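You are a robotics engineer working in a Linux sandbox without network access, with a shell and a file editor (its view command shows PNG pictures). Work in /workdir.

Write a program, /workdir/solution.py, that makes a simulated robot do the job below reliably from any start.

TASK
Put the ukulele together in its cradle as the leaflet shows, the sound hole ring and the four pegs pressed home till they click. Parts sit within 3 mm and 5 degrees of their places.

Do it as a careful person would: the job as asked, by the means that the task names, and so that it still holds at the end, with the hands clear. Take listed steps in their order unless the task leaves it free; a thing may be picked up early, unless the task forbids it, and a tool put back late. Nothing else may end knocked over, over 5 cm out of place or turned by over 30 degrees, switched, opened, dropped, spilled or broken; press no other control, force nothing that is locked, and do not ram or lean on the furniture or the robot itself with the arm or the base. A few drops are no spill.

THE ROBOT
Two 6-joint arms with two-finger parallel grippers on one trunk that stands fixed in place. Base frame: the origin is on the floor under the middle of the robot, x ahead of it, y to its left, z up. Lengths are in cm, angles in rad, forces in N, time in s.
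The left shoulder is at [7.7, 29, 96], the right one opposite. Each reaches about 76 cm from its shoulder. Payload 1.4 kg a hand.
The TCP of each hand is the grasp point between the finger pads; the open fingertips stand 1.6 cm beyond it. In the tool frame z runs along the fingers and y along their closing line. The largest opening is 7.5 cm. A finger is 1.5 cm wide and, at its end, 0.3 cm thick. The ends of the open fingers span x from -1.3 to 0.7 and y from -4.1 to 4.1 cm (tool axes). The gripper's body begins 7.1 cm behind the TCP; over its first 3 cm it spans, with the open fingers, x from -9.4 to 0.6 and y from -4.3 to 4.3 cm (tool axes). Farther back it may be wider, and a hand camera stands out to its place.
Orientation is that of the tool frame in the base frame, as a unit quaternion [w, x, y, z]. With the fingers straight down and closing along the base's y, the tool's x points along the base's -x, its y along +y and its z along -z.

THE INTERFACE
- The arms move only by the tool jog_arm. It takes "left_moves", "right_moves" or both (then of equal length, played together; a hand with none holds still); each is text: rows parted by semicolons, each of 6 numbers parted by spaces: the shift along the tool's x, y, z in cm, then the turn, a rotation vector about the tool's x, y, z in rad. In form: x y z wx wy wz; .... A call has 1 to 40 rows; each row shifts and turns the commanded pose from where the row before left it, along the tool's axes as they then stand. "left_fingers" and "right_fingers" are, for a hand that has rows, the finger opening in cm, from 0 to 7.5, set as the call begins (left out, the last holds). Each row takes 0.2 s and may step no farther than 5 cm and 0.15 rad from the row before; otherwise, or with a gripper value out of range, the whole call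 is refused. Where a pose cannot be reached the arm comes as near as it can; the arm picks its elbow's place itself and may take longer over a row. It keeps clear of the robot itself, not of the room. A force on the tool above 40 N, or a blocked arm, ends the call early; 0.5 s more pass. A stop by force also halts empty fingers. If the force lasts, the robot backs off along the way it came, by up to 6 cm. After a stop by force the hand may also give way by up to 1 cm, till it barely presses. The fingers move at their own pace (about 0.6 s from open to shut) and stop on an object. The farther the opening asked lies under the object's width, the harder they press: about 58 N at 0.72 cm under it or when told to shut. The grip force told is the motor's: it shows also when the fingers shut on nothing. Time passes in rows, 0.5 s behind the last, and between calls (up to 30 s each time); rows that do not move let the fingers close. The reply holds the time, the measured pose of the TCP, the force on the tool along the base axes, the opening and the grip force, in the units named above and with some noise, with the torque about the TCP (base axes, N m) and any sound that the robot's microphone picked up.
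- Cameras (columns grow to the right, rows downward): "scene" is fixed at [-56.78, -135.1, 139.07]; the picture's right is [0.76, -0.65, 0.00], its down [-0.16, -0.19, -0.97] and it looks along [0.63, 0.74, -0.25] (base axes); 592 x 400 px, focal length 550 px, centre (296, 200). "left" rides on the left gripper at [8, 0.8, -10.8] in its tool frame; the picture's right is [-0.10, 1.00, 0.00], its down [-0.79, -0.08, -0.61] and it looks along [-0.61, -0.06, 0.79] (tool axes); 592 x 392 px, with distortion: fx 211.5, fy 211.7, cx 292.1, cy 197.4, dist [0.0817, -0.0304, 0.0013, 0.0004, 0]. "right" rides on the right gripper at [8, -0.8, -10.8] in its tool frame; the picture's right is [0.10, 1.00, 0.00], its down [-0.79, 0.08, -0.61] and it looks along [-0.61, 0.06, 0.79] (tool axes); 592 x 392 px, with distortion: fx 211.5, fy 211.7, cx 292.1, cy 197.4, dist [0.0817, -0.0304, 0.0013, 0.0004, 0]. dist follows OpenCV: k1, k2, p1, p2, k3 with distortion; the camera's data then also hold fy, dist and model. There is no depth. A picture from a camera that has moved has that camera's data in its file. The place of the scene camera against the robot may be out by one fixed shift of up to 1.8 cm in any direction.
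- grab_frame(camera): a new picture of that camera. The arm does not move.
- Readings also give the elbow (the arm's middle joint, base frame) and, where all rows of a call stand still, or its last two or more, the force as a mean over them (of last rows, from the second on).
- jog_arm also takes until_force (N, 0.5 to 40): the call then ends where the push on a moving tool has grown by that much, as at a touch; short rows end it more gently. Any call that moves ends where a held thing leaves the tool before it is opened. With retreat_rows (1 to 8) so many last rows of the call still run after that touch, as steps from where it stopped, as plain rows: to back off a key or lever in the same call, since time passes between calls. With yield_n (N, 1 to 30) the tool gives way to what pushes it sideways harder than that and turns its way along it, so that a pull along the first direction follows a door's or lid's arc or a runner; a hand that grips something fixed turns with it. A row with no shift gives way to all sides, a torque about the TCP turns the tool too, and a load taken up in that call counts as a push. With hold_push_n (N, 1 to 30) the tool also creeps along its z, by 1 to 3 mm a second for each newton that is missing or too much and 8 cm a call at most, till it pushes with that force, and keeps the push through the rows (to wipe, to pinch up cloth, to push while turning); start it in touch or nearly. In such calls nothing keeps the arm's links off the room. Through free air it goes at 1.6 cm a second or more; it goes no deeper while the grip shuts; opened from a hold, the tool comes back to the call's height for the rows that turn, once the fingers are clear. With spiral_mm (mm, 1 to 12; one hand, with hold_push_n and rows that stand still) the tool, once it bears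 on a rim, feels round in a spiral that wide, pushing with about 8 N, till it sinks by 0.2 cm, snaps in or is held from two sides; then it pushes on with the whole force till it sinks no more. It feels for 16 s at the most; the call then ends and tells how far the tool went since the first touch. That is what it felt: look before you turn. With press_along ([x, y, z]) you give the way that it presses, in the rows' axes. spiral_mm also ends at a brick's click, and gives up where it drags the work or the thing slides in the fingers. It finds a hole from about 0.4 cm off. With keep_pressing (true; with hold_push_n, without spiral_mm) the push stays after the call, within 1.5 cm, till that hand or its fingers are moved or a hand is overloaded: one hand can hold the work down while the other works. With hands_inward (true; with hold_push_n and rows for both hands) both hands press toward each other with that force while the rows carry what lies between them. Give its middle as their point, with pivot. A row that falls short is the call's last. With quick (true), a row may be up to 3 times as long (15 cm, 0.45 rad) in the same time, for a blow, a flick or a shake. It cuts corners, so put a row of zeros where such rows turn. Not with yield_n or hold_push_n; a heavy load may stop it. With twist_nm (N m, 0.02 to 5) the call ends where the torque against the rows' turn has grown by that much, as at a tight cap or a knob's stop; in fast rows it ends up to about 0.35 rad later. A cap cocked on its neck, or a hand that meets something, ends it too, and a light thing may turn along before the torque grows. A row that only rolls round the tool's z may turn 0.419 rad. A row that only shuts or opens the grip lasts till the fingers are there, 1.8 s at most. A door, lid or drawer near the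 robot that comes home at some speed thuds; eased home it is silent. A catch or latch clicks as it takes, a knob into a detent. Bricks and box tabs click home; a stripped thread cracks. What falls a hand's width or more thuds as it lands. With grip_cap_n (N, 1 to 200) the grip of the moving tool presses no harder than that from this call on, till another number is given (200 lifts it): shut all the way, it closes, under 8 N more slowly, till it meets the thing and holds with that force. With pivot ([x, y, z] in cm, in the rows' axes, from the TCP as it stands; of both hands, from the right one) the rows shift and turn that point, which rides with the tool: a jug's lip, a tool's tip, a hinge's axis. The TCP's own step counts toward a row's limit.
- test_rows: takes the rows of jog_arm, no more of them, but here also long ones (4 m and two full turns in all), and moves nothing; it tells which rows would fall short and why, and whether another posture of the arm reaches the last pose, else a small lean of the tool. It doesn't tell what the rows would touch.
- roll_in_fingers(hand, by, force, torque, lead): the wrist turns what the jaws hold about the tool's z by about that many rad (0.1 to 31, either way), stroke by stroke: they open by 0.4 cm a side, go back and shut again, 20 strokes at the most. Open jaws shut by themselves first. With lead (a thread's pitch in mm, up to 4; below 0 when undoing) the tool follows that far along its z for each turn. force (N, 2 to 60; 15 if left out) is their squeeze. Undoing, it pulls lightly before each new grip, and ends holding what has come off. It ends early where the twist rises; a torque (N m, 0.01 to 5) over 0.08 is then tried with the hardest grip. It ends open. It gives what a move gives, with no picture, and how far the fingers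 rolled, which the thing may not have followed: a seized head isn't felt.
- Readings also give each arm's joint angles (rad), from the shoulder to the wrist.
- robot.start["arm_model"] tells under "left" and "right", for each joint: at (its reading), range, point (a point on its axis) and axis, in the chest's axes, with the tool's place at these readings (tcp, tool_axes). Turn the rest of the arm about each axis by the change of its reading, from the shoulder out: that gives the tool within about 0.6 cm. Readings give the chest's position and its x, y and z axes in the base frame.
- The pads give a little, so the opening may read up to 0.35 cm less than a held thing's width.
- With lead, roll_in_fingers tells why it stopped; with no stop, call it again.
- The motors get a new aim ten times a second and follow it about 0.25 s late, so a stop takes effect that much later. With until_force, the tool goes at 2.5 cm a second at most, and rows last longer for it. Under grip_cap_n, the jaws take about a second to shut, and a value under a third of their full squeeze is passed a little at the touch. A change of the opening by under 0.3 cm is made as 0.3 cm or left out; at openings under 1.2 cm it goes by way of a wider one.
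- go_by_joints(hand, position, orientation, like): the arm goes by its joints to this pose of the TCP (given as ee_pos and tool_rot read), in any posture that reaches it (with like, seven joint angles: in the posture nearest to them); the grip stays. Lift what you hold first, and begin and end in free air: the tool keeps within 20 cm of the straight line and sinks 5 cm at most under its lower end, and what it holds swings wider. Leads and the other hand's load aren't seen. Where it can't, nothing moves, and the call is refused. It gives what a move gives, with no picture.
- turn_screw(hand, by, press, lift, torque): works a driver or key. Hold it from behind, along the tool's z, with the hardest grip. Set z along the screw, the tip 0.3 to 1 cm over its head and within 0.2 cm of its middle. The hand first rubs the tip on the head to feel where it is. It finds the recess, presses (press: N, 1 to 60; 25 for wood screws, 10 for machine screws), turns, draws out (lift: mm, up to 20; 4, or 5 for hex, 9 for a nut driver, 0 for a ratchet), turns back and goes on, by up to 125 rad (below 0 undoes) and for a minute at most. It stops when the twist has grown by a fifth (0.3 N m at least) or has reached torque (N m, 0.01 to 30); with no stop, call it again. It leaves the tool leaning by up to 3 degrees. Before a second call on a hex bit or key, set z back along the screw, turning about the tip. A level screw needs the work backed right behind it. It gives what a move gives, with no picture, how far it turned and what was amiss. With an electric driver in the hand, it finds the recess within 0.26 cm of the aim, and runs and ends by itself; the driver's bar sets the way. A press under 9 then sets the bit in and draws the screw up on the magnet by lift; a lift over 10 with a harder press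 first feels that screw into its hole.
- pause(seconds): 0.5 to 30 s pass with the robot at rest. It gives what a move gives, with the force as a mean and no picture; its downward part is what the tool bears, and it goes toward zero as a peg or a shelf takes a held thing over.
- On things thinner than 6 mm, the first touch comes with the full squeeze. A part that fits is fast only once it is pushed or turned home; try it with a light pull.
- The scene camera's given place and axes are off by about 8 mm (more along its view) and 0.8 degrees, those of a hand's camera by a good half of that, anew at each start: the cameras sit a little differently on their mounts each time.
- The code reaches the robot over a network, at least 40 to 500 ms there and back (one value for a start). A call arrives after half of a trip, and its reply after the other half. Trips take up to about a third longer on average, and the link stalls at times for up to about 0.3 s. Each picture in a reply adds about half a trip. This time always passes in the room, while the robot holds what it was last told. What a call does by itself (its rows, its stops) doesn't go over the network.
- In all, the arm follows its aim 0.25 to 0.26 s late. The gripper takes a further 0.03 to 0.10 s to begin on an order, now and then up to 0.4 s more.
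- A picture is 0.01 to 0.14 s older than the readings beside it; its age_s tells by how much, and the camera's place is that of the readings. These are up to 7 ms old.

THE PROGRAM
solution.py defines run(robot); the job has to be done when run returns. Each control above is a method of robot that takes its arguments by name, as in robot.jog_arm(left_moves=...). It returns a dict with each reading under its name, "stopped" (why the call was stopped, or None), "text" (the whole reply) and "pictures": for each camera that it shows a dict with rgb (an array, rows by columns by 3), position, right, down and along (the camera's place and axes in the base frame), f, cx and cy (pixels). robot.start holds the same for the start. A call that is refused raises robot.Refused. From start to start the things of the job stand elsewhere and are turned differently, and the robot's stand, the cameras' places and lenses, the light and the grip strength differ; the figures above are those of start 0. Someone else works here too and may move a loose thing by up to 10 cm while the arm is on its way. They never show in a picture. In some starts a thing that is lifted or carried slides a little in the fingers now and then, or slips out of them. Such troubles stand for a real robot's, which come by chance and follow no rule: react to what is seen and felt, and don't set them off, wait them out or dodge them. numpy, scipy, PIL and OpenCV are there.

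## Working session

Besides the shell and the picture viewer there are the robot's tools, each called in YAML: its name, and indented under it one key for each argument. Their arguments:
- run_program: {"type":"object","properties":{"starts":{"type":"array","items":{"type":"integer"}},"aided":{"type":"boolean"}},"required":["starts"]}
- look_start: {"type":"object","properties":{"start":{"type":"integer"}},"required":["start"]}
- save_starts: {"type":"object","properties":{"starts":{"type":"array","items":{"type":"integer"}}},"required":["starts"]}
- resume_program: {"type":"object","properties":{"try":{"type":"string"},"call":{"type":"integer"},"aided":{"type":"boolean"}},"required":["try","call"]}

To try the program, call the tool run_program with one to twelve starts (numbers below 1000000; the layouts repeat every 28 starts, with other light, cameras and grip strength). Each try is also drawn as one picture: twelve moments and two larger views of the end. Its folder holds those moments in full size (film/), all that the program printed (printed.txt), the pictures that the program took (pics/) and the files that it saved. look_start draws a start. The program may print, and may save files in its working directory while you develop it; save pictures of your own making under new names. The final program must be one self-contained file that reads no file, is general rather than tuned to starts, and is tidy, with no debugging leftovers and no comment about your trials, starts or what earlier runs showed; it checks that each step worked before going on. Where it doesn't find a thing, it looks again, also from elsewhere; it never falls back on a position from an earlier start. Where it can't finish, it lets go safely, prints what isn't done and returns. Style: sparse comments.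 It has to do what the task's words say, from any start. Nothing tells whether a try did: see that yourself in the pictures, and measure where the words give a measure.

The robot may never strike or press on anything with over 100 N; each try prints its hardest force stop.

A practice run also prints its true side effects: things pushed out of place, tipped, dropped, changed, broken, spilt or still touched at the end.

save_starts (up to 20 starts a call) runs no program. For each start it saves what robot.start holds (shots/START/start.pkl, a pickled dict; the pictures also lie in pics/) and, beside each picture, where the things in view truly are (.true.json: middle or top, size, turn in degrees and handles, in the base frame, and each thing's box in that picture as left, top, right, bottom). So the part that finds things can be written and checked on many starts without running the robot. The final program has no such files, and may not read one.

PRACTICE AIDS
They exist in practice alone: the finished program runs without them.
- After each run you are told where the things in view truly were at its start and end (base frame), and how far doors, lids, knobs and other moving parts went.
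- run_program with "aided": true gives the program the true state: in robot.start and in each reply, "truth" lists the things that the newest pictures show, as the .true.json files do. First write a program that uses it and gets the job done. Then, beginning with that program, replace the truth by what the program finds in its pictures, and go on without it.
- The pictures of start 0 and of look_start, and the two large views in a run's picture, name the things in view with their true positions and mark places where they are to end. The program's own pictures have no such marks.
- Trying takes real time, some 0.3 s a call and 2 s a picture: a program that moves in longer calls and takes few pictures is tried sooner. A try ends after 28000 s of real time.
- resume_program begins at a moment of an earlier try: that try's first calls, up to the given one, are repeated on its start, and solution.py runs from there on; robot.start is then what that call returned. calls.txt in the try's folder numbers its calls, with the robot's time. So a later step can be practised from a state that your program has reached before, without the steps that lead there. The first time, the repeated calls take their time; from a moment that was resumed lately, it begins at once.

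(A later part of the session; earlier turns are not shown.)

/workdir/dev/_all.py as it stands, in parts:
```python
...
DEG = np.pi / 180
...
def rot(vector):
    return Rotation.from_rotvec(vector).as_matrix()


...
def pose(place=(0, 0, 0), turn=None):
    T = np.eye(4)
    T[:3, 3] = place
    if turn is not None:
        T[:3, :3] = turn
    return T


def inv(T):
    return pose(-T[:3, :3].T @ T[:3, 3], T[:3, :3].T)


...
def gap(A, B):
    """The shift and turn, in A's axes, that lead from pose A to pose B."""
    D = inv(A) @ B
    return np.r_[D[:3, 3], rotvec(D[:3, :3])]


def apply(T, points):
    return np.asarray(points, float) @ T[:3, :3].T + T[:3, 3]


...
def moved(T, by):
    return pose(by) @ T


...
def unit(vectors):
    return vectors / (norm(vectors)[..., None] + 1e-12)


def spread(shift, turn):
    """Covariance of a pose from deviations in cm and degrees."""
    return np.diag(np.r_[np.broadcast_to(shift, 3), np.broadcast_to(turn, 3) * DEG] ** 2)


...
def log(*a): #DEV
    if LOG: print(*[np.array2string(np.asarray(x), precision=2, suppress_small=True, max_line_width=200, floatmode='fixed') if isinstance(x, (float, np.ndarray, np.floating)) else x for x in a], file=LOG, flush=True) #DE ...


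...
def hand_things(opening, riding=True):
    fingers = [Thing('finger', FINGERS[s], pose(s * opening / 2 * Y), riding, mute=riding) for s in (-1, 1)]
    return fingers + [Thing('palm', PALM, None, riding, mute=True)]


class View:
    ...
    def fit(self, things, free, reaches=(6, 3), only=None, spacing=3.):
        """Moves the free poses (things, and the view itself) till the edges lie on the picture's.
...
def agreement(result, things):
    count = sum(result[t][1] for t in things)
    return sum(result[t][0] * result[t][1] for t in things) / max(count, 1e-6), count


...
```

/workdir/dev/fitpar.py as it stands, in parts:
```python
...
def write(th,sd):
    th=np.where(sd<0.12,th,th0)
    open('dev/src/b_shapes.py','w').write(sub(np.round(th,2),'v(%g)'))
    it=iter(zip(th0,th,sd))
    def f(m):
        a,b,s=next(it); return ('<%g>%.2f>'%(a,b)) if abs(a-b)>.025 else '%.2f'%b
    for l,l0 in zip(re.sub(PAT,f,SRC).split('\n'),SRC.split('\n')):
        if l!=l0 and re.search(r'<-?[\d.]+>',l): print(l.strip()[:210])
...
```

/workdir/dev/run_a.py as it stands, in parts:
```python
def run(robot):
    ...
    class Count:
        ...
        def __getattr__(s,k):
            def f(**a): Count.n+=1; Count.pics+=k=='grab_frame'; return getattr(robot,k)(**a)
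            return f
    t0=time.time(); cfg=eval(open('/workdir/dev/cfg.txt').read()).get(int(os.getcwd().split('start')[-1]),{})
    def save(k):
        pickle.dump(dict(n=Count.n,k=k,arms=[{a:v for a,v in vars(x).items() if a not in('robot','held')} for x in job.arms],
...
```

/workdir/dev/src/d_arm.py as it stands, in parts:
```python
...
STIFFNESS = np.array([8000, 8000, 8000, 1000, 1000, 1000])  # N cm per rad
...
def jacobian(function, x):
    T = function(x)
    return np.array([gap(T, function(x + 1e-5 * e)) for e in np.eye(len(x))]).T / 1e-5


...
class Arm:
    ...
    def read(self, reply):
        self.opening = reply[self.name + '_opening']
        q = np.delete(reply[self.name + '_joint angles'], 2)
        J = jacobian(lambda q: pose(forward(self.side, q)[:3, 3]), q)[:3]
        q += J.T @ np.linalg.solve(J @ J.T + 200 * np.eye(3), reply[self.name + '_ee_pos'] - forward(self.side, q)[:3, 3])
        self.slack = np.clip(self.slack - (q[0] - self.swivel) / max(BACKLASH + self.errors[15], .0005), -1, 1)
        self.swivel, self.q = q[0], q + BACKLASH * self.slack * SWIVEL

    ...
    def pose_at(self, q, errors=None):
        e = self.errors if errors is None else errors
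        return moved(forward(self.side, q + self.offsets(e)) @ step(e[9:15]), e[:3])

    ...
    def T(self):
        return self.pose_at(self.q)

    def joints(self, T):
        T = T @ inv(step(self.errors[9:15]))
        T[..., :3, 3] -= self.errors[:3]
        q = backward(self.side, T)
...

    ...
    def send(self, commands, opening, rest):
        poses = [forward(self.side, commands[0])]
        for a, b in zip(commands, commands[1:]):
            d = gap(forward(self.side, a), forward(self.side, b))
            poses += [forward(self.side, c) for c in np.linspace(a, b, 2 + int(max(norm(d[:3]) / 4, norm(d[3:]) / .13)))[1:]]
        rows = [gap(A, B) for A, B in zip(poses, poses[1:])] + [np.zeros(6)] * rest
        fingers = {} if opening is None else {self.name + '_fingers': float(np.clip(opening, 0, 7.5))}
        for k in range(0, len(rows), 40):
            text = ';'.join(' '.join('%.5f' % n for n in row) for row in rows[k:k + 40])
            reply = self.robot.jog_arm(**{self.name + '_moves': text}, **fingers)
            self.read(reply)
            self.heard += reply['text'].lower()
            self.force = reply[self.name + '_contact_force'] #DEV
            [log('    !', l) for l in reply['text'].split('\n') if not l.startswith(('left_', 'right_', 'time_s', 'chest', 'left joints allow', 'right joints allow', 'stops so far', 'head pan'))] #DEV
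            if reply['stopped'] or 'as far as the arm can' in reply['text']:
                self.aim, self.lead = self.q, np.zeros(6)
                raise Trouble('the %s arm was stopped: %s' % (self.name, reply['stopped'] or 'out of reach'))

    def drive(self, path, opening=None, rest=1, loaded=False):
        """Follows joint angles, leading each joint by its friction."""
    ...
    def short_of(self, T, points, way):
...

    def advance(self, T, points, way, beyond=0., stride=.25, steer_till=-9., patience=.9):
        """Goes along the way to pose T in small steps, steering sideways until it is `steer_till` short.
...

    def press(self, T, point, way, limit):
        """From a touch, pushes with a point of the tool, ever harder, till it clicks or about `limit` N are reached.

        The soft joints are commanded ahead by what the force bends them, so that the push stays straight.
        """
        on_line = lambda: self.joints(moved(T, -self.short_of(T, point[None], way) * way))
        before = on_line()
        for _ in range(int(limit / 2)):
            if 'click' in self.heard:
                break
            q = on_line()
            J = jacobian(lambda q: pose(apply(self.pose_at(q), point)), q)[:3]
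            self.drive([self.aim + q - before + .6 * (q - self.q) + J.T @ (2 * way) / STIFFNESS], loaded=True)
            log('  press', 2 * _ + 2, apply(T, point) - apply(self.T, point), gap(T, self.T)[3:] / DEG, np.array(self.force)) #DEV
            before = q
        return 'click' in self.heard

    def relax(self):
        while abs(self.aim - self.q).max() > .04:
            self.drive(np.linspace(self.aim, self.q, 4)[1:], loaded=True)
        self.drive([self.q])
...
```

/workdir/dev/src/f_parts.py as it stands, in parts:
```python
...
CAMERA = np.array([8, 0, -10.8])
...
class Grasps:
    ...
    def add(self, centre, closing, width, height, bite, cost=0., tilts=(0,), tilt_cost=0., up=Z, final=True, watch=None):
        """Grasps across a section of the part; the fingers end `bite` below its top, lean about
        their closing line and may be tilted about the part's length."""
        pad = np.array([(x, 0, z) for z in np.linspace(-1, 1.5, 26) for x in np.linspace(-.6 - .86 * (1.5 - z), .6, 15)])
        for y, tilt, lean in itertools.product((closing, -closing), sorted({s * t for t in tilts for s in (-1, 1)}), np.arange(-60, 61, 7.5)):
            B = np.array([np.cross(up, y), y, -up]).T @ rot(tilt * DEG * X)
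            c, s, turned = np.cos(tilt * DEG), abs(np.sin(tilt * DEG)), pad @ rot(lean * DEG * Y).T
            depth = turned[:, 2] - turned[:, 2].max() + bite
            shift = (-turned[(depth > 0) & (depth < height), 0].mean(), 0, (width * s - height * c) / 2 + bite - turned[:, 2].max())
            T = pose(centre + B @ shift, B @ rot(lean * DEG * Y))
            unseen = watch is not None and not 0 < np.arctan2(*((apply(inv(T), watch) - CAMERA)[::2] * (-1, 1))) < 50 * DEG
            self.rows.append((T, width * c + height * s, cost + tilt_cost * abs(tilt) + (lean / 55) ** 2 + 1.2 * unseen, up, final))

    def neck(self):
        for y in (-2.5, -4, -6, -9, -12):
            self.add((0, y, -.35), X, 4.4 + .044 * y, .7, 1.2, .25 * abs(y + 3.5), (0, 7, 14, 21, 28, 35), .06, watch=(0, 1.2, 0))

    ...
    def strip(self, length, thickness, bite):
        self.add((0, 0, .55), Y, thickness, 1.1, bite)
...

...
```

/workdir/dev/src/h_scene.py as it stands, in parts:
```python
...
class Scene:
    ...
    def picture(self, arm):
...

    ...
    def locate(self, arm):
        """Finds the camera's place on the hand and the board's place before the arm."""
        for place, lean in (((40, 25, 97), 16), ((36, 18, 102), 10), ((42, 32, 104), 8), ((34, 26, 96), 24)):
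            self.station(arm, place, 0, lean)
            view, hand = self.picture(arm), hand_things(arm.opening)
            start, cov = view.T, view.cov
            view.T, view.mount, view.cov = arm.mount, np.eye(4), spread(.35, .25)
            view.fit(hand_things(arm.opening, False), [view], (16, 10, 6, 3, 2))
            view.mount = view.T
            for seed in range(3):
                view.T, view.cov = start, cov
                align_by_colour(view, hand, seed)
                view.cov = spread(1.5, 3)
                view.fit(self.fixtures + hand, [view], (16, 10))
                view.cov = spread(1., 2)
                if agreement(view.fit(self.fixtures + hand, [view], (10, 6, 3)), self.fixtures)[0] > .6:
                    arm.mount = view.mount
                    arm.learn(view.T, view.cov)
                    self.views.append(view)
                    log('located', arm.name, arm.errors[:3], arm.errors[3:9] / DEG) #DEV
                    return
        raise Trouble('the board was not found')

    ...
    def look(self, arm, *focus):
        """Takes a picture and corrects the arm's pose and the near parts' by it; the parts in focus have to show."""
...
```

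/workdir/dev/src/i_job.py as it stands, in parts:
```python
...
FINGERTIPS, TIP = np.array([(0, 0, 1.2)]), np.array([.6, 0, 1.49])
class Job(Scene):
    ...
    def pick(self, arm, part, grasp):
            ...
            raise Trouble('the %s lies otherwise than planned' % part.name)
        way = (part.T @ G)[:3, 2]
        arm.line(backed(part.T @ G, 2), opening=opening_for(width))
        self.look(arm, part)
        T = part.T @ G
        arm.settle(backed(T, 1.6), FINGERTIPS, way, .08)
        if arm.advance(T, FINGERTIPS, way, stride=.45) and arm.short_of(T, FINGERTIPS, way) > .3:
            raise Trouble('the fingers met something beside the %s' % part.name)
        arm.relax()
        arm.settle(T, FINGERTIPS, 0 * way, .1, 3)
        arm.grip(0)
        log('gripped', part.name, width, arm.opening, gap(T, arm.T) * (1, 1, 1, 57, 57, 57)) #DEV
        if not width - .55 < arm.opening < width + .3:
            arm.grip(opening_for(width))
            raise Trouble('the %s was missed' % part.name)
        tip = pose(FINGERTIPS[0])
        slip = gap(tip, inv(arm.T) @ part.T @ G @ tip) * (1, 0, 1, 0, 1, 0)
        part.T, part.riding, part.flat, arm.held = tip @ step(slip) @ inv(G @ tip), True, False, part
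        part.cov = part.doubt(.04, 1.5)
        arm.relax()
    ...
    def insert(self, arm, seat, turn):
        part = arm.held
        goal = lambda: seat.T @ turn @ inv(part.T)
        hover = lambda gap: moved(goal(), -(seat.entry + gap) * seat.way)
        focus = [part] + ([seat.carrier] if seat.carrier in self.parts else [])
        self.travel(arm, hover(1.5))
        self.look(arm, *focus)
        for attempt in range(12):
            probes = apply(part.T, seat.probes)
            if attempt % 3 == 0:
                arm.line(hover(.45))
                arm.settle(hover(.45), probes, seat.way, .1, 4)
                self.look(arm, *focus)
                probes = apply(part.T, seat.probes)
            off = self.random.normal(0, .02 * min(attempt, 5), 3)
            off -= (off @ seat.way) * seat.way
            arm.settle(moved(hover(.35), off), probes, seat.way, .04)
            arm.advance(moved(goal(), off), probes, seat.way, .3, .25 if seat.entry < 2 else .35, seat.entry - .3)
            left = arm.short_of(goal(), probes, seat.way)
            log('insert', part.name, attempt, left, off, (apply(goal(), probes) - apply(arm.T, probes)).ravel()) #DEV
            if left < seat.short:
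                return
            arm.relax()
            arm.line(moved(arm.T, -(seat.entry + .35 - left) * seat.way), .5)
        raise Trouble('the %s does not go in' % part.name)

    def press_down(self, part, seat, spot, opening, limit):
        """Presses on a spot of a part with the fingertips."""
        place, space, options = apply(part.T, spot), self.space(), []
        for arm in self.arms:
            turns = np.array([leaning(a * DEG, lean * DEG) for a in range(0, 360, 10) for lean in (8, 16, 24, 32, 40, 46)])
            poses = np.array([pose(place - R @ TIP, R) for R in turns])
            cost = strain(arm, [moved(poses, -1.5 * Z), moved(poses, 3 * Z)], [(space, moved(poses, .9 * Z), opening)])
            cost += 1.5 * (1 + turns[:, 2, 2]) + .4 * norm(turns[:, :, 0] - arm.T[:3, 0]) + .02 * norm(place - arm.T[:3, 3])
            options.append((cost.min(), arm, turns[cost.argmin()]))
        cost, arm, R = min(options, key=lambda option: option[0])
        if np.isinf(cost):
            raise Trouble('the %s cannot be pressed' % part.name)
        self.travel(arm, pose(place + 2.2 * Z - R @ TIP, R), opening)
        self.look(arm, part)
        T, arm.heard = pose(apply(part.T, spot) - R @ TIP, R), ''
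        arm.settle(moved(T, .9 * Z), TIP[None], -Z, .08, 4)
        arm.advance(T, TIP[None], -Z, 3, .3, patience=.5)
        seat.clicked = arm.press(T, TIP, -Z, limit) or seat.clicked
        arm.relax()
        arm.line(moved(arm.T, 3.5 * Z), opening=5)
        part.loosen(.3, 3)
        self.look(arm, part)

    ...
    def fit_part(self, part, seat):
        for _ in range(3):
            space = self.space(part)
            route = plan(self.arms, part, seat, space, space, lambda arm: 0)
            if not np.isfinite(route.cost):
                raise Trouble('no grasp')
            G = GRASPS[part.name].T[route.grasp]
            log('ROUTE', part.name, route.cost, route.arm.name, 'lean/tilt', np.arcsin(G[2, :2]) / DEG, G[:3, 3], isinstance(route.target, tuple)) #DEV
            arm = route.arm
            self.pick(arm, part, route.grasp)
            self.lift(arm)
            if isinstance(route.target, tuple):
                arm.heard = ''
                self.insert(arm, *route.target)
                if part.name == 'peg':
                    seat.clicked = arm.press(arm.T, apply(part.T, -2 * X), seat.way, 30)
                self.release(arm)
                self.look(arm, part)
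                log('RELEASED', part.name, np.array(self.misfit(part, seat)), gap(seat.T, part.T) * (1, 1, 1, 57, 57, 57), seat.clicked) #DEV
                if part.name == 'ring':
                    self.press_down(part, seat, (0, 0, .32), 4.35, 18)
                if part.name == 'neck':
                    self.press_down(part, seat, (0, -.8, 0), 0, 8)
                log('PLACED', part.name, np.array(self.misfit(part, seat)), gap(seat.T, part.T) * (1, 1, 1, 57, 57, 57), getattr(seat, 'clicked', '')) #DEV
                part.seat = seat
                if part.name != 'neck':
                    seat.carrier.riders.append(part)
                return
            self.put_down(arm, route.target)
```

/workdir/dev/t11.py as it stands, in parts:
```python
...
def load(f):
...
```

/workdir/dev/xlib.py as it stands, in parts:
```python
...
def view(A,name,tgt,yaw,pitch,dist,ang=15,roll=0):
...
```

View /workdir/runs/023_start12/o002.jpg

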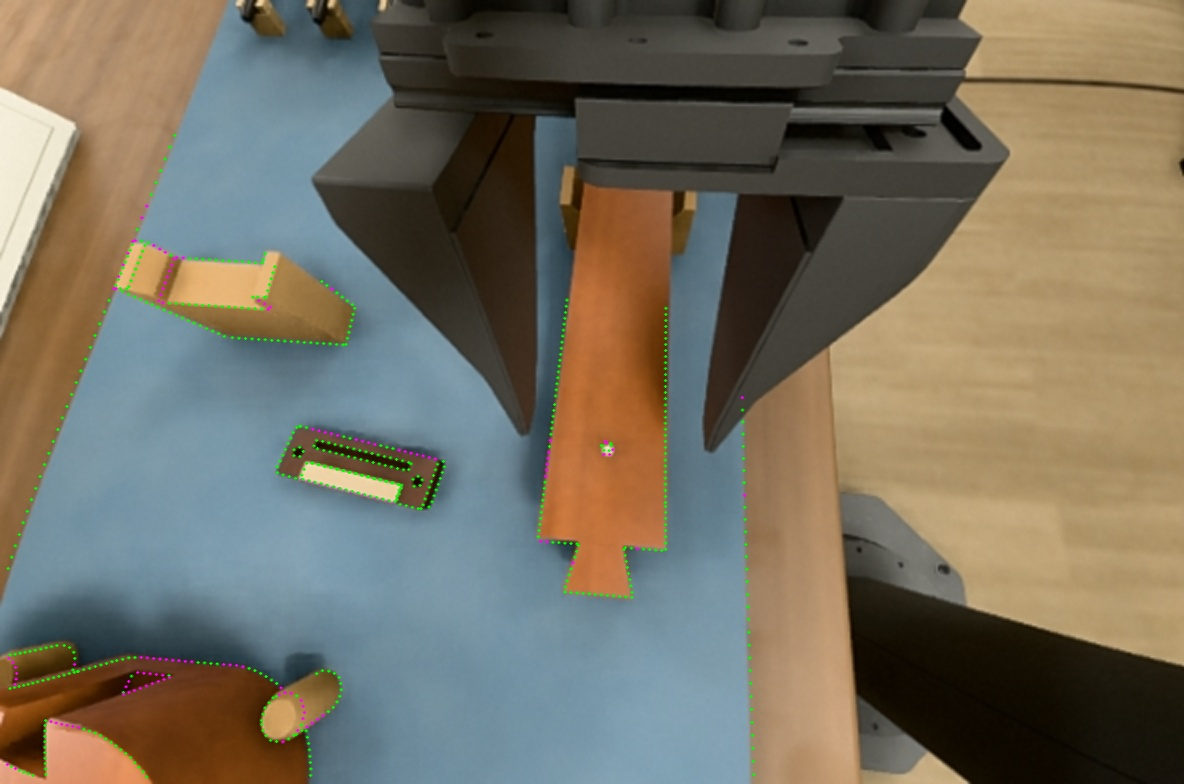

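```bash
cd /workdir; for r in 023_start4 023_start1; do echo == $r; awk '/ROUTE neck/,/PLACED neck/' runs/$r/log.txt | sed 's/  */ /g' | cut -c1-150 | grep -v snap | awk '/gripped/,0' | head -75; done
```

```text
== 023_start4
gripped neck 4.28 4.16 [ 0.04 0.05 -0.01 -0.10 -0.10 -0.17]
look left 0.86 243 [ 0.05 -0.09 0.03 0.08 0.18 -0.10] neck 0.69 171
 refit neck 0.69 1.14 1.00
travel left (np.int64(4), 0, 3) [ 0.05 -15.36 11.13]
look left 0.91 271 [-0.01 0.10 0.03 0.11 -0.15 -0.21] body 0.95 148 neck 0.74 163
look left 0.86 272 [ 0.06 -0.00 0.04 -0.10 -0.00 -0.17] body 0.88 154 neck 0.71 154
 adv 3.63 0 [-0.14 0.01 0.00 -0.14 0.01 -0.00] [ 0.07 0.01 -0.41]
 adv 3.32 0.35 [-0.13 -0.00 0.00 -0.13 -0.00 -0.00] [ 0.05 -0.03 -0.26]
 adv 3.22 0.35 [-0.23 0.03 -0.00 -0.24 0.03 0.00] [ 0.25 0.07 -0.57]
 adv 2.94 0.70 [-0.23 0.02 0.00 -0.23 0.02 0.00] [ 0.18 0.02 -0.50]
 adv 2.76 0.35 [-0.22 0.02 -0.00 -0.22 0.02 0.00] [ 0.19 0.04 -0.51]
 adv 2.43 0.35 [-0.21 0.02 -0.00 -0.22 0.02 0.00] [ 0.23 0.06 -0.56]
 adv 2.29 0.35 [-0.21 0.02 -0.00 -0.22 0.02 0.00] [ 0.22 0.07 -0.55]
 adv 2.18 0.35 [-0.22 0.03 -0.00 -0.23 0.03 0.00] [ 0.18 0.13 -0.52]
 adv 1.98 0.70 [-0.23 0.04 -0.00 -0.23 0.04 0.00] [ 0.16 0.14 -0.51]
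 adv 1.70 0.35 [-0.19 -0.05 0.00 -0.19 -0.05 -0.00] [ 0.11 -0.15 -0.35]
 adv 1.53 0.35 [-0.20 -0.19 0.01 -0.20 -0.19 -0.01] [ 0.14 -0.59 -0.22]
 adv 1.49 0.35 [-0.19 -0.19 0.01 -0.19 -0.19 -0.01] [ 0.11 -0.60 -0.20]
 adv 1.41 0.70 [-0.20 -0.19 0.01 -0.20 -0.19 -0.01] [ 0.12 -0.59 -0.21]
 adv 1.33 1.05 [-0.22 -0.28 0.01 -0.21 -0.28 -0.01] [ 0.19 -0.89 -0.13]
 adv 1.26 0.35 [-0.21 -0.33 0.01 -0.20 -0.33 -0.01] [ 0.15 -1.03 -0.15]
 adv 1.16 0.70 [-0.23 -0.51 0.02 -0.22 -0.51 -0.02] [ 0.30 -1.62 -0.00]
 adv 0.98 0.35 [-0.30 -0.72 0.03 -0.28 -0.73 -0.03] [ 0.51 -2.33 0.18]
 adv 0.93 0.35 [-0.31 -0.74 0.03 -0.29 -0.74 -0.03] [ 0.47 -2.38 0.10]
 adv 0.84 0.70 [-0.29 -0.82 0.03 -0.27 -0.83 -0.03] [ 0.47 -2.68 0.24]
 adv 0.76 0.35 [-0.26 -0.87 0.04 -0.24 -0.87 -0.04] [ 0.52 -3.24 0.29]
 adv 0.71 0.70 [-0.26 -0.88 0.04 -0.24 -0.89 -0.04] [ 0.50 -3.37 0.22]
 adv 0.60 0.35 [-0.24 -0.94 0.05 -0.22 -0.94 -0.05] [ 0.49 -3.90 0.29]
 adv 0.57 0.70 [-0.24 -0.96 0.05 -0.22 -0.96 -0.05] [ 0.47 -4.01 0.23]
 adv 0.50 0.35 [-0.19 -0.98 0.06 -0.17 -0.99 -0.06] [ 0.44 -4.49 0.22]
 adv 0.42 0.70 [-0.18 -1.01 0.06 -0.16 -1.02 -0.06] [ 0.41 -4.82 0.20]
 adv 0.38 0.35 [-0.16 -1.01 0.06 -0.14 -1.02 -0.06] [ 0.39 -4.87 0.22]
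 adv 0.34 0.70 [-0.15 -1.03 0.06 -0.13 -1.03 -0.06] [ 0.36 -4.91 0.21]
 adv 0.30 1.05 [-0.13 -1.04 0.06 -0.11 -1.04 -0.06] [ 0.28 -5.00 0.30]
 adv 0.25 0.35 [-0.13 -1.04 0.07 -0.11 -1.05 -0.06] [ 0.26 -5.01 0.23]
 adv 0.22 0.70 [-0.12 -1.03 0.06 -0.10 -1.04 -0.06] [ 0.22 -4.98 0.24]
 adv 0.19 1.05 [-0.11 -1.03 0.06 -0.08 -1.03 -0.06] [ 0.20 -4.95 0.24]
insert neck 0 0.19 [0.00 0.00 0.00] [ 0.11 1.03 -0.25 0.08 1.03 -0.13]
look left 0.90 271 [-0.04 -0.01 -0.01 -0.02 -0.19 0.13] body 0.93 143 neck 0.47 102 bridge 0.00 0
 refit neck 0.56 1.31 0.59
RELEASED neck [1.14 1.82] [ 0.02 -0.35 1.09 0.09 1.63 0.79] False
travel left (np.int64(4), 0, 0) [ -0.17 -12.91 10.48]
look left 0.81 511 [-0.02 0.06 -0.12 -0.31 -0.02 0.37] body 0.97 133 neck 0.65 165
 refit neck 0.79 1.11 0.82
 adv 0.91 0 [0.03 0.03 0.00] [-0.08 -0.19 -0.08]
 adv 0.88 0.30 [0.04 0.03 0.00] [-0.07 -0.19 -0.08]
 adv 0.69 0.60 [0.08 0.02 0.00] [-0.11 -0.26 0.17]
 adv 0.57 0.30 [-0.02 0.02 0.00] [-0.15 -0.01 0.09]
 adv 0.34 0.30 [ 0.00 -0.03 0.00] [0.01 0.02 0.04]
 adv 0.26 0.30 [ 0.12 -0.14 0.00] [-0.16 -0.25 0.20]
 adv 0.24 0.60 [ 0.17 -0.21 0.00] [-0.19 -0.51 0.06]
 press 2 [-0.15 0.17 -0.18] [-0.22 -0.53 0.06] [ 1.00 -0.30 3.10]
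 press 4 [-0.13 0.12 -0.09] [-0.26 -0.42 -0.00] [-1.20 -0.60 5.00]
 press 6 [-0.12 0.12 -0.01] [-0.23 -0.55 0.12] [ 2.10 -0.30 9.10]
 press 8 [-0.07 0.09 0.10] [-0.13 -0.35 0.06] [ 1.20 -0.90 8.90]
look left 0.85 469 [ 0.02 -0.08 0.10 0.10 0.13 -0.00] body 0.95 95 neck 0.78 161
PLACED neck [0.28 4.29] [ 0.11 -0.37 1.21 4.24 -0.48 0.01] False
== 023_start1
gripped neck 4.28 4.16 [-0.11 -0.02 -0.01 0.02 -0.03 -0.15]
 ! head pan, tilt: [0.241, 1.009]
 ! head pan, tilt: [0.241, 1.009]
look right 0.86 267 [ 0.10 0.10 -0.00 0.03 0.17 0.12] body 0.81 142 neck 0.75 164 bridge 1.00 8
travel right (np.int64(4), 0, 3) [ -0.02 -16.50 11.37]
 ! head pan, tilt: [0.241, 1.009]
 ! head pan, tilt: [0.241, 1.009]
look right 0.93 318 [-0.10 0.23 0.11 -0.45 -0.30 0.01] body 0.89 40 neck 0.89 142 bridge 0.99 201
 ! head pan, tilt: [0.241, 1.009]
 ! head pan, tilt: [0.241, 1.009]
look right 0.89 343 [ 0.06 0.01 0.06 -0.12 0.25 0.08] body 0.74 69 neck 0.89 126 bridge 0.96 202
 ! head pan, tilt: [0.241, 1.009]
 ! head pan, tilt: [0.241, 1.009]
 ! head pan, tilt: [0.241, 1.009]
 ! head pan, tilt: [0.241, 1.009]
 ! head pan, tilt: [0.241, 1.009]
 ! head pan, tilt: [0.241, 1.009]
 ! head pan, tilt: [0.241, 1.009]
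 adv 4.62 0 [ 0.04 0.05 -0.00 0.04 0.05 0.00] [ 0.05 -0.20 -0.07]
 ! head pan, tilt: [0.241, 1.009]
 adv 4.12 0.35 [-0.15 -0.03 -0.00 -0.15 -0.03 0.00] [-0.26 -0.04 0.15]
 ! head pan, tilt: [0.241, 1.009]
 adv 4.16 0.35 [ 0.29 0.22 -0.01 0.29 0.22 0.01] [ 0.59 -0.65 -0.48]
 ! head pan, tilt: [0.241, 1.009]
 adv 4.14 0.70 [ 0.13 0.17 -0.01 0.12 0.17 0.01] [ 0.30 -0.41 -0.31]
 ! head pan, tilt: [0.241, 1.009]
 adv 4.09 1.05 [ 0.11 0.14 -0.00 0.11 0.14 0.00] [ 0.29 -0.34 -0.11]
insert neck 0 4.09 [0.00 0.00 0.00] [-0.11 -0.14 -4.08 -0.11 -0.14 -4.09]
 ! head pan, tilt: [0.241, 1.009]
 ! head pan, tilt: [0.241, 1.009]
 ! head pan, tilt: [0.241, 1.009]
 ! head pan, tilt: [0.241, 1.009]
 ! head pan, tilt: [0.241, 1.009]
 ! head pan, tilt: [0.241, 1.009]
 ! head pan, tilt: [0.241, 1.009]
 ! head pan, tilt: [0.241, 1.009]
 ! head pan, tilt: [0.241, 1.009]
 ! head pan, tilt: [0.241, 1.009]
 adv 4.40 0 [-0.04 -0.05 0.00 -0.03 -0.05 -0.00] [-0.10 0.13 0.12]
 ! head pan, tilt: [0.241, 1.009]
 adv 3.99 0.35 [ 0.01 -0.03 0.00 0.01 -0.03 -0.00] [ 0.09 0.03 -0.01]
 ! head pan, tilt: [0.241, 1.009]
 adv 3.97 0.35 [-0.02 0.04 -0.00 -0.02 0.04 0.00] [ 0.01 -0.18 0.09]
 ! head pan, tilt: [0.241, 1.009]
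 adv 3.78 0.70 [-0.11 0.06 -0.00 -0.12 0.06 0.00] [-0.17 -0.26 0.04]
 ! head pan, tilt: [0.241, 1.009]
 adv 3.56 0.35 [-0.19 0.02 -0.00 -0.19 0.02 0.00] [-0.28 -0.23 0.14]
 ! head pan, tilt: [0.241, 1.009]
 adv 3.21 0.35 [-0.21 -0.16 -0.00 -0.21 -0.16 0.00] [-0.31 -0.03 0.32]
 ! head pan, tilt: [0.241, 1.009]
 adv 3.20 0.35 [-0.20 -0.15 -0.00 -0.19 -0.15 0.00] [-0.28 -0.05 0.30]
 ! head pan, tilt: [0.241, 1.009]
 adv 2.94 0.70 [-0.17 -0.31 -0.00 -0.16 -0.31 0.00] [-0.22 -0.00 0.44]
 ! head pan, tilt: [0.241, 1.009]
 adv 2.90 0.35 [-0.16 -0.31 -0.00 -0.15 -0.31 0.00] [-0.20 -0.01 0.44]
 ! head pan, tilt: [0.241, 1.009]
 adv 2.87 0.70 [-0.17 -0.31 -0.00 -0.16 -0.31 0.00] [-0.18 -0.03 0.42]
 ! head pan, tilt: [0.241, 1.009]
 adv 2.87 1.05 [-0.16 -0.29 -0.00 -0.16 -0.29 0.00] [-0.15 -0.15 0.39]
insert neck 1 2.87 [ 0.01 -0.03 -0.00] [ 0.15 0.32 -2.87 0.15 0.32 -2.88]
 ! head pan, tilt: [0.241, 1.009]
 ! head pan, tilt: [0.241, 1.009]
 ! head pan, tilt: [0.241, 1.009]
 ! head pan, tilt: [0.241, 1.009]
 ! head pan, tilt: [0.241, 1.009]
 adv 4.59 0 [-0.03 0.03 0.00 -0.03 0.03 -0.00] [ 0.05 0.02 -0.04]
 ! head pan, tilt: [0.241, 1.009]
 adv 4.18 0.35 [-0.12 -0.02 0.00 -0.12 -0.02 -0.00] [-0.10 0.09 -0.05]
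 ! head pan, tilt: [0.241, 1.009]
 adv 3.82 0.35 [-0.14 -0.03 0.00 -0.15 -0.03 -0.00] [-0.26 0.16 -0.17]
 ! head pan, tilt: [0.241, 1.009]
 adv 3.59 0.35 [-0.00 0.03 0.00 -0.01 0.03 -0.00] [-0.08 0.08 -0.17]
 ! head pan, tilt: [0.241, 1.009]
 adv 3.19 0.35 [-0.04 0.02 0.00 -0.05 0.02 -0.00] [-0.22 0.13 -0.08]
 ! head pan, tilt: [0.241, 1.009]
```

```bash
cd /workdir; python - <<'E'
import json
d=json.load(open('shots/11/pics/000_scene.true.json'))
print(json.dumps(d)[:1800])
E
cat dev/layouts.py; python dev/layouts.py | cut -c1-230
```

```text
{"time_s": 0.0, "things": [{"name": "ukulele neck", "centre": [41.9, 1.9, 75.7], "size": [31.5, 4.6, 4.7], "yaw": 76.0, "tilt": 3, "foot_top_z": [72.6, 78.9], "box": [282, 263, 326, 305]}, {"name": "ukulele fretboard", "centre": [45.0, 30.0, 76.0], "size": [21.0, 4.6, 0.6], "yaw": -90.0, "tilt": 0, "foot_top_z": [75.7, 76.2], "box": [249, 245, 281, 266]}, {"name": "ebony string nut", "centre": [59.5, 38.5, 76.2], "size": [0.5, 3.6, 1.1], "yaw": -90.0, "tilt": 0, "foot_top_z": [75.7, 76.8]}, {"name": "ukulele bridge", "centre": [56.9, -11.9, 75.4], "size": [2.2, 6.8, 1.0], "yaw": -45.0, "tilt": 0, "foot_top_z": [74.9, 75.8], "box": [333, 268, 341, 280]}, {"name": "bridge saddle", "centre": [61.9, 35.8, 75.4], "size": [0.3, 4.4, 1.1], "yaw": 61.0, "tilt": 0, "foot_top_z": [74.9, 76.0]}, {"name": "sound hole ring", "centre": [52.0, 38.5, 75.4], "size": [5.6, 5.6, 1.1], "yaw": -90.0, "tilt": 0, "foot_top_z": [74.9, 76.0], "box": [256, 238, 265, 245]}, {"name": "friction peg", "centre": [56.3, -29.9, 76.5], "size": [1.9, 1.1, 7.3], "yaw": 0.0, "tilt": 90, "foot_top_z": [75.9, 77.0]}, {"name": "friction peg", "centre": [60.5, -29.9, 76.5], "size": [1.9, 1.1, 7.3], "yaw": 0.0, "tilt": 90, "foot_top_z": [75.9, 77.0]}, {"name": "friction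 peg", "centre": [64.7, -29.9, 76.5], "size": [1.9, 1.1, 7.3], "yaw": 0.0, "tilt": 90, "foot_top_z": [75.9, 77.0]}, {"name": "friction peg", "centre": [68.9, -29.9, 76.5], "size": [1.9, 1.1, 7.3], "yaw": 0.0, "tilt": 90, "foot_top_z": [75.9, 77.0]}]}
import glob,json,numpy as np
def layouts():
    L={}
    for f in glob.glob('/workdir/shots/*/pics/*.true.json'):
        s=int(f.split('/')[3])%28
        for t in json.load(open(f))['things']: L.setdefault(s,{}).setdefault(t['name'],t)
    for s,T in L.items(): T['off']=np.array(T['ukulele fretboard']['centre'])-(-18,12,1.1) if 'ukulele fretboard' in T else np.array(T['ukulele work board']['centre'])-(-6.5,-14,2)
    return L
if __name__=='__main__':
    for s,T in sorted(layouts().items()):
        o=T['off']; print('%2d (%3d,%3d)'%(s,round(o[0]-58),round(o[1]-13)),*['%s %s'%(n.split()[-1][:2],'(%5.1f,%5.1f,%4.1f) %4d %2d|'%(*(T[n]['centre']-o),T[n]['yaw'],T[n]['tilt']) if n in T else ' '*26+'|') for n in('ukulele neck','ukulele bridge','sound hole ring','bridge saddle')], T.get('ukulele kit leaflet',{}).get('yaw',''))
 0 (  5,  0) ne (-22.9,-34.1, 0.8)  -84  3| br (-18.4, -2.8, 0.5)  -71  0| ri (-10.5, 18.2, 0.5)  -17  0| sa                           | 
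 1 (  0,  0) ne (-16.5,-32.2, 2.3)  -90  0| br (-20.9,-11.7, 0.5)  152  0| ri ( -2.0, 26.3, 0.5)  -36 25| sa (  4.0, 16.3, 0.5)   18  0| 
 2 (  0,  0) ne (-16.5,-32.2, 2.3)  -90  0| br ( -7.4,-21.7, 0.5)  -41  0| ri ( -9.9, 26.8, 0.3) -110 20| sa                           | 
 3 (  0, -5) ne (-16.5,-32.2, 2.3)  -90  0| br (-10.0,-32.5, 0.5) -168  0| ri ( -3.4, 27.3, 0.2) -153 16| sa                           | 
 4 (  0,  5) ne (-16.5,-32.2, 2.3)  -90  0| br (-17.6, -9.7, 0.5)  -95  0| ri ( -0.2, 25.5, 0.5)  -87  0| sa ( 12.4, 23.8,-0.4)  -60  0| 
 5 (  0, 10) ne (-16.5,-32.2, 2.3)  -90  0| br (-15.8, -9.4, 0.5) -176  0| ri (  0.0, 25.6, 0.5)   84  0| sa (  9.0, 17.4, 0.5)   57  0| 
 6 (  0, -5) ne (-16.5,-32.2, 2.3)  -90  0| br ( -6.2,-27.5, 0.5)  150  0| ri (-14.7, -3.4, 0.5)   98  0| sa                           | 
 7 (  5,  5) ne (-16.5,-32.2, 2.3)  -90  0| br ( -3.5,-18.4, 0.5)   11  0| ri ( -3.6, 25.9, 0.5) -155  0| sa                           | 
 8 (  0,  5) ne (-16.5,-32.2, 2.3)  -90  0| br (-23.2, -1.3, 0.3)  -93 13| ri ( -6.5, 26.7, 0.3)   55 21| sa                           | 
 9 (  0, 10) ne (-16.5,-32.2, 2.3)  -90  0| br (-22.9, -8.1, 0.4)  125 14| ri (-11.0, 20.5, 0.5)  -90  0| sa (  0.6, 24.5, 0.5)  146  0| 
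10 (  5,  0) ne (-16.5,-32.2, 2.3)  -90  0| br (-19.1, -7.7, 0.5)   67  0| ri (-10.2, 23.9, 0.5)    7  0| sa (  4.0, 20.5, 1.3)  -90  0| 
11 (  5,  5) ne (-21.1,-16.1, 0.8)   76  3| br ( -6.1,-29.9, 0.5)  -45  0| ri (-11.0, 20.5, 0.5)  -90  0| sa ( -1.1, 17.8, 0.5)   61  0| 
12 (  0,-10) ne (-16.5,-32.2, 2.3)  -90  0| br ( -5.4,-20.1, 0.5)  -99  0| ri (-11.0, 20.5, 0.5)  -90  0| sa (  5.0, 23.3, 0.5)  -54  0| 
13 (-10, 10) ne ( -7.4,-30.2, 1.3)  -27  5| br (-21.3, -4.5, 0.5)   11  0| ri (-10.3, 18.2, 0.5)   74  0| sa (  1.8, 18.2, 0.5)   61  0| -83.0
14 ( 10,  5) ne (-16.5,-32.2, 2.3)  -90  0| br (-24.0, -5.5,-0.4)  177  0| ri (-11.0, 20.5, 0.5)  -90  0| sa (  5.1, 24.5, 0.5)   59  0| 
15 (  0,  0) ne (-20.1,-50.9, 0.9) -109  7| br ( -3.9,-30.2, 0.5) -108  0| ri ( -8.1, 25.8, 0.5)  173  0| sa (  7.7, 23.2, 0.5)  -65  0| 
16 (  0,-10) ne ( -5.1,-22.8, 1.3) -152  5| br (-12.5, 11.2, 0.5)   16  0| ri ( -2.2, 25.7, 0.5)  178  0| sa (  9.4, 23.5, 0.5)   93  0| 
17 (  0, 10) ne (-21.2,-26.6, 1.3)   87  5| br (-12.6,-15.8, 0.5) -101  0| ri (-11.0, 20.5, 0.5)  -90  0| sa                           | 
18 (  5, -5) ne (-16.5,-32.2, 2.3)  -90  0| br (-23.4,  4.2, 0.1) -178 27| ri (-11.0, 26.5, 0.4) -165 23| sa                           | 
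19 ( -5,  5) ne ( -5.4,-22.9, 1.3) -168  5| br (-14.1, -9.1, 0.5)  175  0| ri ( -4.9, 25.8, 0.5)  162  0| sa ( 13.6,  7.7,-0.4)  -15  0| 
20 (  0,  0) ne (-16.5,-32.2, 2.3)  -90  0| br ( -5.9,-23.6, 0.5)  -17  0| ri (-11.0, 25.8, 0.5)   18  0| sa                           | 
21 (  0,  5) ne (-16.5,-32.2, 2.3)  -90  0| br ( -9.3,-18.6, 0.5)   37  0| ri ( -2.6, 26.5, 0.4)  -60 22| sa (  2.5, 18.3, 0.5)  -70  0| 
22 ( 10,  0) ne (-23.0,-30.0, 0.8)  -84  3| br (-11.7, -0.4, 0.5) -166  0| ri ( -8.6, 27.0, 0.2)   52 18| sa (  8.8, 21.3, 0.5)   21  0| 
23 (  0,-10) ne (-16.7,-42.2, 1.4)  -90  7| br (-14.8, -1.8, 0.5)  -89  0| ri (-11.0, 20.5, 0.5)  -90  0| sa                           | 
24 (  0,  0) ne (-16.5,-32.2, 2.3)  -90  0| br ( -6.0,-26.0, 0.5)   39  0| ri (-11.0, 20.5, 0.5)  -90  0| sa ( -1.3, 22.4, 0.5)  -85  0| 
25 (  0,  0) ne (-16.5,-32.2, 2.3)  -90  0| br (-22.0,-12.5, 0.5) -166  0| ri (  0.8, 26.2, 0.5)  -22 27| sa (  7.0, 23.3, 0.5) -136  0| 
26 (  0,  0) ne (-16.5,-32.2, 2.3)  -90  0| br ( -9.0,-25.6, 0.5)  165  0| ri (  0.2, 26.3, 0.5)  -48 25| sa ( 11.1, 14.2,-0.4)    1  0| 
27 (  0,  0) ne (-16.5,-32.2, 2.3)  -90  0| br ( -6.0,-21.2, 0.5)  159  0| ri (-10.3, 27.2, 0.2)  129 17| sa                           | 
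```

```bash
cd /workdir/dev; python - <<'E'
import re
def sub(f,a,b,n=1):
    s=open(f).read(); assert a in s,(f,a); open(f,'w').write(s.replace(a,b,n))
# press
s=open('src/d_arm.py').read()
i=s.index('    def press('); j=s.index('    def relax(')
s=s[:i]+'''    def press(self, T, point, way, limit, beyond=.3, stride=.4, sway=0.):
        """Pushes a point of the tool along the way till it is `beyond` pose T, clicks or meets `limit` N.

        What the tool falls short of each step turns into force. The soft joints are commanded ahead by what
        that force bends them, so the push stays straight. `sway` rocks the tool about the point when it sticks.
        """
        line = lambda left, tilt=0 * Z: moved(T, -left * way) @ pose(point, rot(T[:3, :3].T @ tilt)) @ pose(-point)
        left, force, self.heard = self.short_of(T, point[None], way), 0, ''
        offset, side = self.q - self.joints(line(left)), unit(np.cross(way, (1, 1, 0)))
        while force < limit and left > -beyond and not self.clicked():
            J = jacobian(lambda q: pose(apply(self.pose_at(q), point)), self.q)[:3]
            bend = J.T @ way / STIFFNESS
            tilts = [sway * rot(a * way) @ side for a in np.arange(9) * np.pi / 4 if sway and force > 2.5] + [0 * Z]
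            self.drive(self.joints(np.array([line(left - stride, tilt) for tilt in tilts])) + offset + force * bend, loaded=True)
            before, left = left, self.short_of(T, point[None], way)
            force = max(force + (stride - before + left) / (way @ J @ bend), 0)
            log('  press', force, left, apply(self.T, point) - apply(line(left), point), T[:3, :3] @ gap(T, self.T)[3:] / DEG, np.array(self.force), truth(self.held)) #DEV
        return self.clicked()

    def clicked(self):
        return 'snap' in self.heard or 'click' in self.heard

'''+s[j:]
s=s.replace("""if not l.startswith(('left_', 'right_', 'time_s', 'chest', 'left joints allow', 'right joints allow', 'stops so far', 'head pan'))]""","""if not l.strip().startswith(('left_', 'right_', 'time_s', 'chest', 'left joints allow', 'right joints allow', 'stops so far', 'head pan', 'truth'))]""")
s+='''TRUTH = {} #DEV
def truth(part): #DEV
    t = [t for t in TRUTH.get('now', []) if part and t['name'].endswith(part.name)] #DEV
    return ' '.join('T%s y%s t%s' % (t['centre'], t['yaw'], t['tilt']) for t in t[:1 + 3 * TRUTH.get('all', 0)]) #DEV
'''
open('src/d_arm.py','w').write(s)
sub('src/h_scene.py','''            view, hand = self.picture(arm), hand_things(arm.opening)
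            start, cov = view.T, view.cov
            view.T, view.mount, view.cov = arm.mount, np.eye(4), spread(.35, .25)
            view.fit(hand_things(arm.opening, False), [view], (16, 10, 6, 3, 2))
            view.mount = view.T
            for seed in range(3):
''','''            view, hand = self.picture(arm), hand_things(arm.opening)
            start, cov = view.T, view.cov
            fingers, mounts, view.mount = hand_things(arm.opening, False), [], np.eye(4)
            for x, z in itertools.product((-.4, .4), (-1.3, 0, 1.3)):
                view.T, view.cov = arm.mount @ pose((0, x, z)), spread(.5, .25)
                mounts.append((agreement(view.fit(fingers, [view], (16, 10, 6, 3, 2)), fingers)[0], view.T))
            share, view.mount = max(mounts, key=lambda mount: mount[0])
            log('mount', share, gap(arm.mount, view.mount)) #DEV
            for seed in range(3 * (share > .75)):
''')
sub('src/f_parts.py','''            unseen = watch is not None and not 0 < np.arctan2(*((apply(inv(T), watch) - CAMERA)[::2] * (-1, 1))) < 50 * DEG
''','''            unseen = watch is not None and T[:3, 0] @ watch < 0
''')
sub('src/f_parts.py','''        for y in (-2.5, -4, -6, -9, -12):
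            self.add((0, y, -.35), X, 4.4 + .044 * y, .7, 1.2, .25 * abs(y + 3.5), (0, 7, 14, 21, 28, 35), .06, watch=(0, 1.2, 0))''',
'''        for y in (-2, -3, -4.5, -6, -9, -12):
            self.add((0, y, -.35), X, 4.4 + .044 * y, .7, 1.2, .25 * abs(y + 2), (0, 7, 14, 21, 28, 35), .06, watch=Y)''')
sub('src/i_job.py','''            arm.advance(moved(goal(), off), probes, seat.way, .3, .25 if seat.entry < 2 else .35, seat.entry - .3)
            left = arm.short_of(goal(), probes, seat.way)
''','''            if seat.entry < 2:
                arm.advance(moved(goal(), off), probes, seat.way, .3, .25, seat.entry - .3)
            elif not arm.advance(moved(hover(-.7), off), probes, seat.way, 0, .25, .4):
                arm.press(goal(), probes.mean(0) - 2 * part.T[:3, :3] @ seat.local_way, seat.way, 12 if part.name == 'neck' else 30, .15 if part.name == 'neck' else .6, sway=1.3 * DEG * (part.name == 'neck'))
                seat.clicked = arm.clicked()
            left = arm.short_of(goal(), probes, seat.way)
''')
sub('src/i_job.py','''                if part.name == 'peg':
                    seat.clicked = arm.press(arm.T, apply(part.T, -2 * X), seat.way, 30)
''','''                arm.relax()
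                self.look(arm, part)
                log('HELD', gap(seat.T, arm.T @ part.T) * (1, 1, 1, 57, 57, 57), truth(part)) #DEV
''')
sub('src/i_job.py',"seat.clicked = arm.press(T, TIP, -Z, limit) or seat.clicked","seat.clicked = arm.press(T, TIP, -Z, limit, 1.5) or seat.clicked")
sub('src/i_job.py',"""                if part.name == 'neck':
                    self.press_down(part, seat, (0, -.8, 0), 0, 8)
""","")
sub('src/i_job.py',"getattr(seat, 'clicked', '')) #DEV","seat.clicked, truth(part)) #DEV")
sub('run_a.py',"def f(**a): Count.n+=1; Count.pics+=k=='grab_frame'; return getattr(robot,k)(**a)","""def f(**a):
                Count.n+=1; Count.pics+=k=='grab_frame'; r=getattr(robot,k)(**a)
                if r.get('truth'): TRUTH['now']=r['truth']['things'] if isinstance(r['truth'],dict) else r['truth']
                return r""")
E
echo '{1:dict(only=[0]),4:dict(only=[0]),12:dict(only=[0]),10:dict(only=[0])}' > cfg.txt; python build.py run_a.py; python t8.py 1 4 12 10
```

```text
load 0.7249350547790527 {'neck': 2244, 'fretboard': 510, 'nut': 136, 'ring': 408, 'bridge': 136, 'saddle': 136, 'peg': 408}
L1 [0. 0.] ne:L2.1 l36 t14 | fr:R1.3 l45 t0 | nu:L2.8 l7 t0>R0.2 l22 t0 | ri:L0.2 l22 t0 | br:L0.2 l22 t0 | sa:L1.6 l45 t0 | pe:R1.9 l7 t16 | pe:R0.7 l15 t8 | pe:R3.5 l29 t16 | pe:R1.9 l38 t0 | 2s
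L4 [0. 5.] ne:L1.5 l37 t7 | fr:L1.6 l38 t0 | nu:L2.8 l7 t0>R0.2 l22 t0 | ri:L0.2 l22 t0 | br:L0.1 l15 t0 | sa:L1.3 l45 t0 | pe:R1.6 l22 t16 | pe:R0.6 l15 t8 | pe:R3.2 l7 t0>R0.6 l38 t0 | pe:R1.9 l38 t0 | 2s
L12 [  0. -10.] ne:R0.7 l15 t7 | fr:R1.2 l22 t7 | nu:L2.7 l7 t0>R0.1 l15 t0 | ri:L0.5 l38 t0 | br:R1.5 l45 t0 | sa:L0.4 l30 t0 | pe:R4.0 l0 t16 | pe:R1.5 l0 t8 | pe:R3.3 l22 t0>R0.6 l38 t0 | pe:R1.9 l38 t0 | 2s
L10 [5. 0.] ne:R2.6 l21 t21 | fr:NONE | nu:L3.0 l15 t0>R0.3 l30 t0 | ri:L0.5 l38 t0 | br:L2.8 l0 t0>L0.3 l30 t0 | sa:L0.5 l38 t0 | pe:NONE | pe:R2.9 l14 t16 | pe:NONE | pe:R4.2 l7 t0>R1.5 l45 t0 | 4s
```

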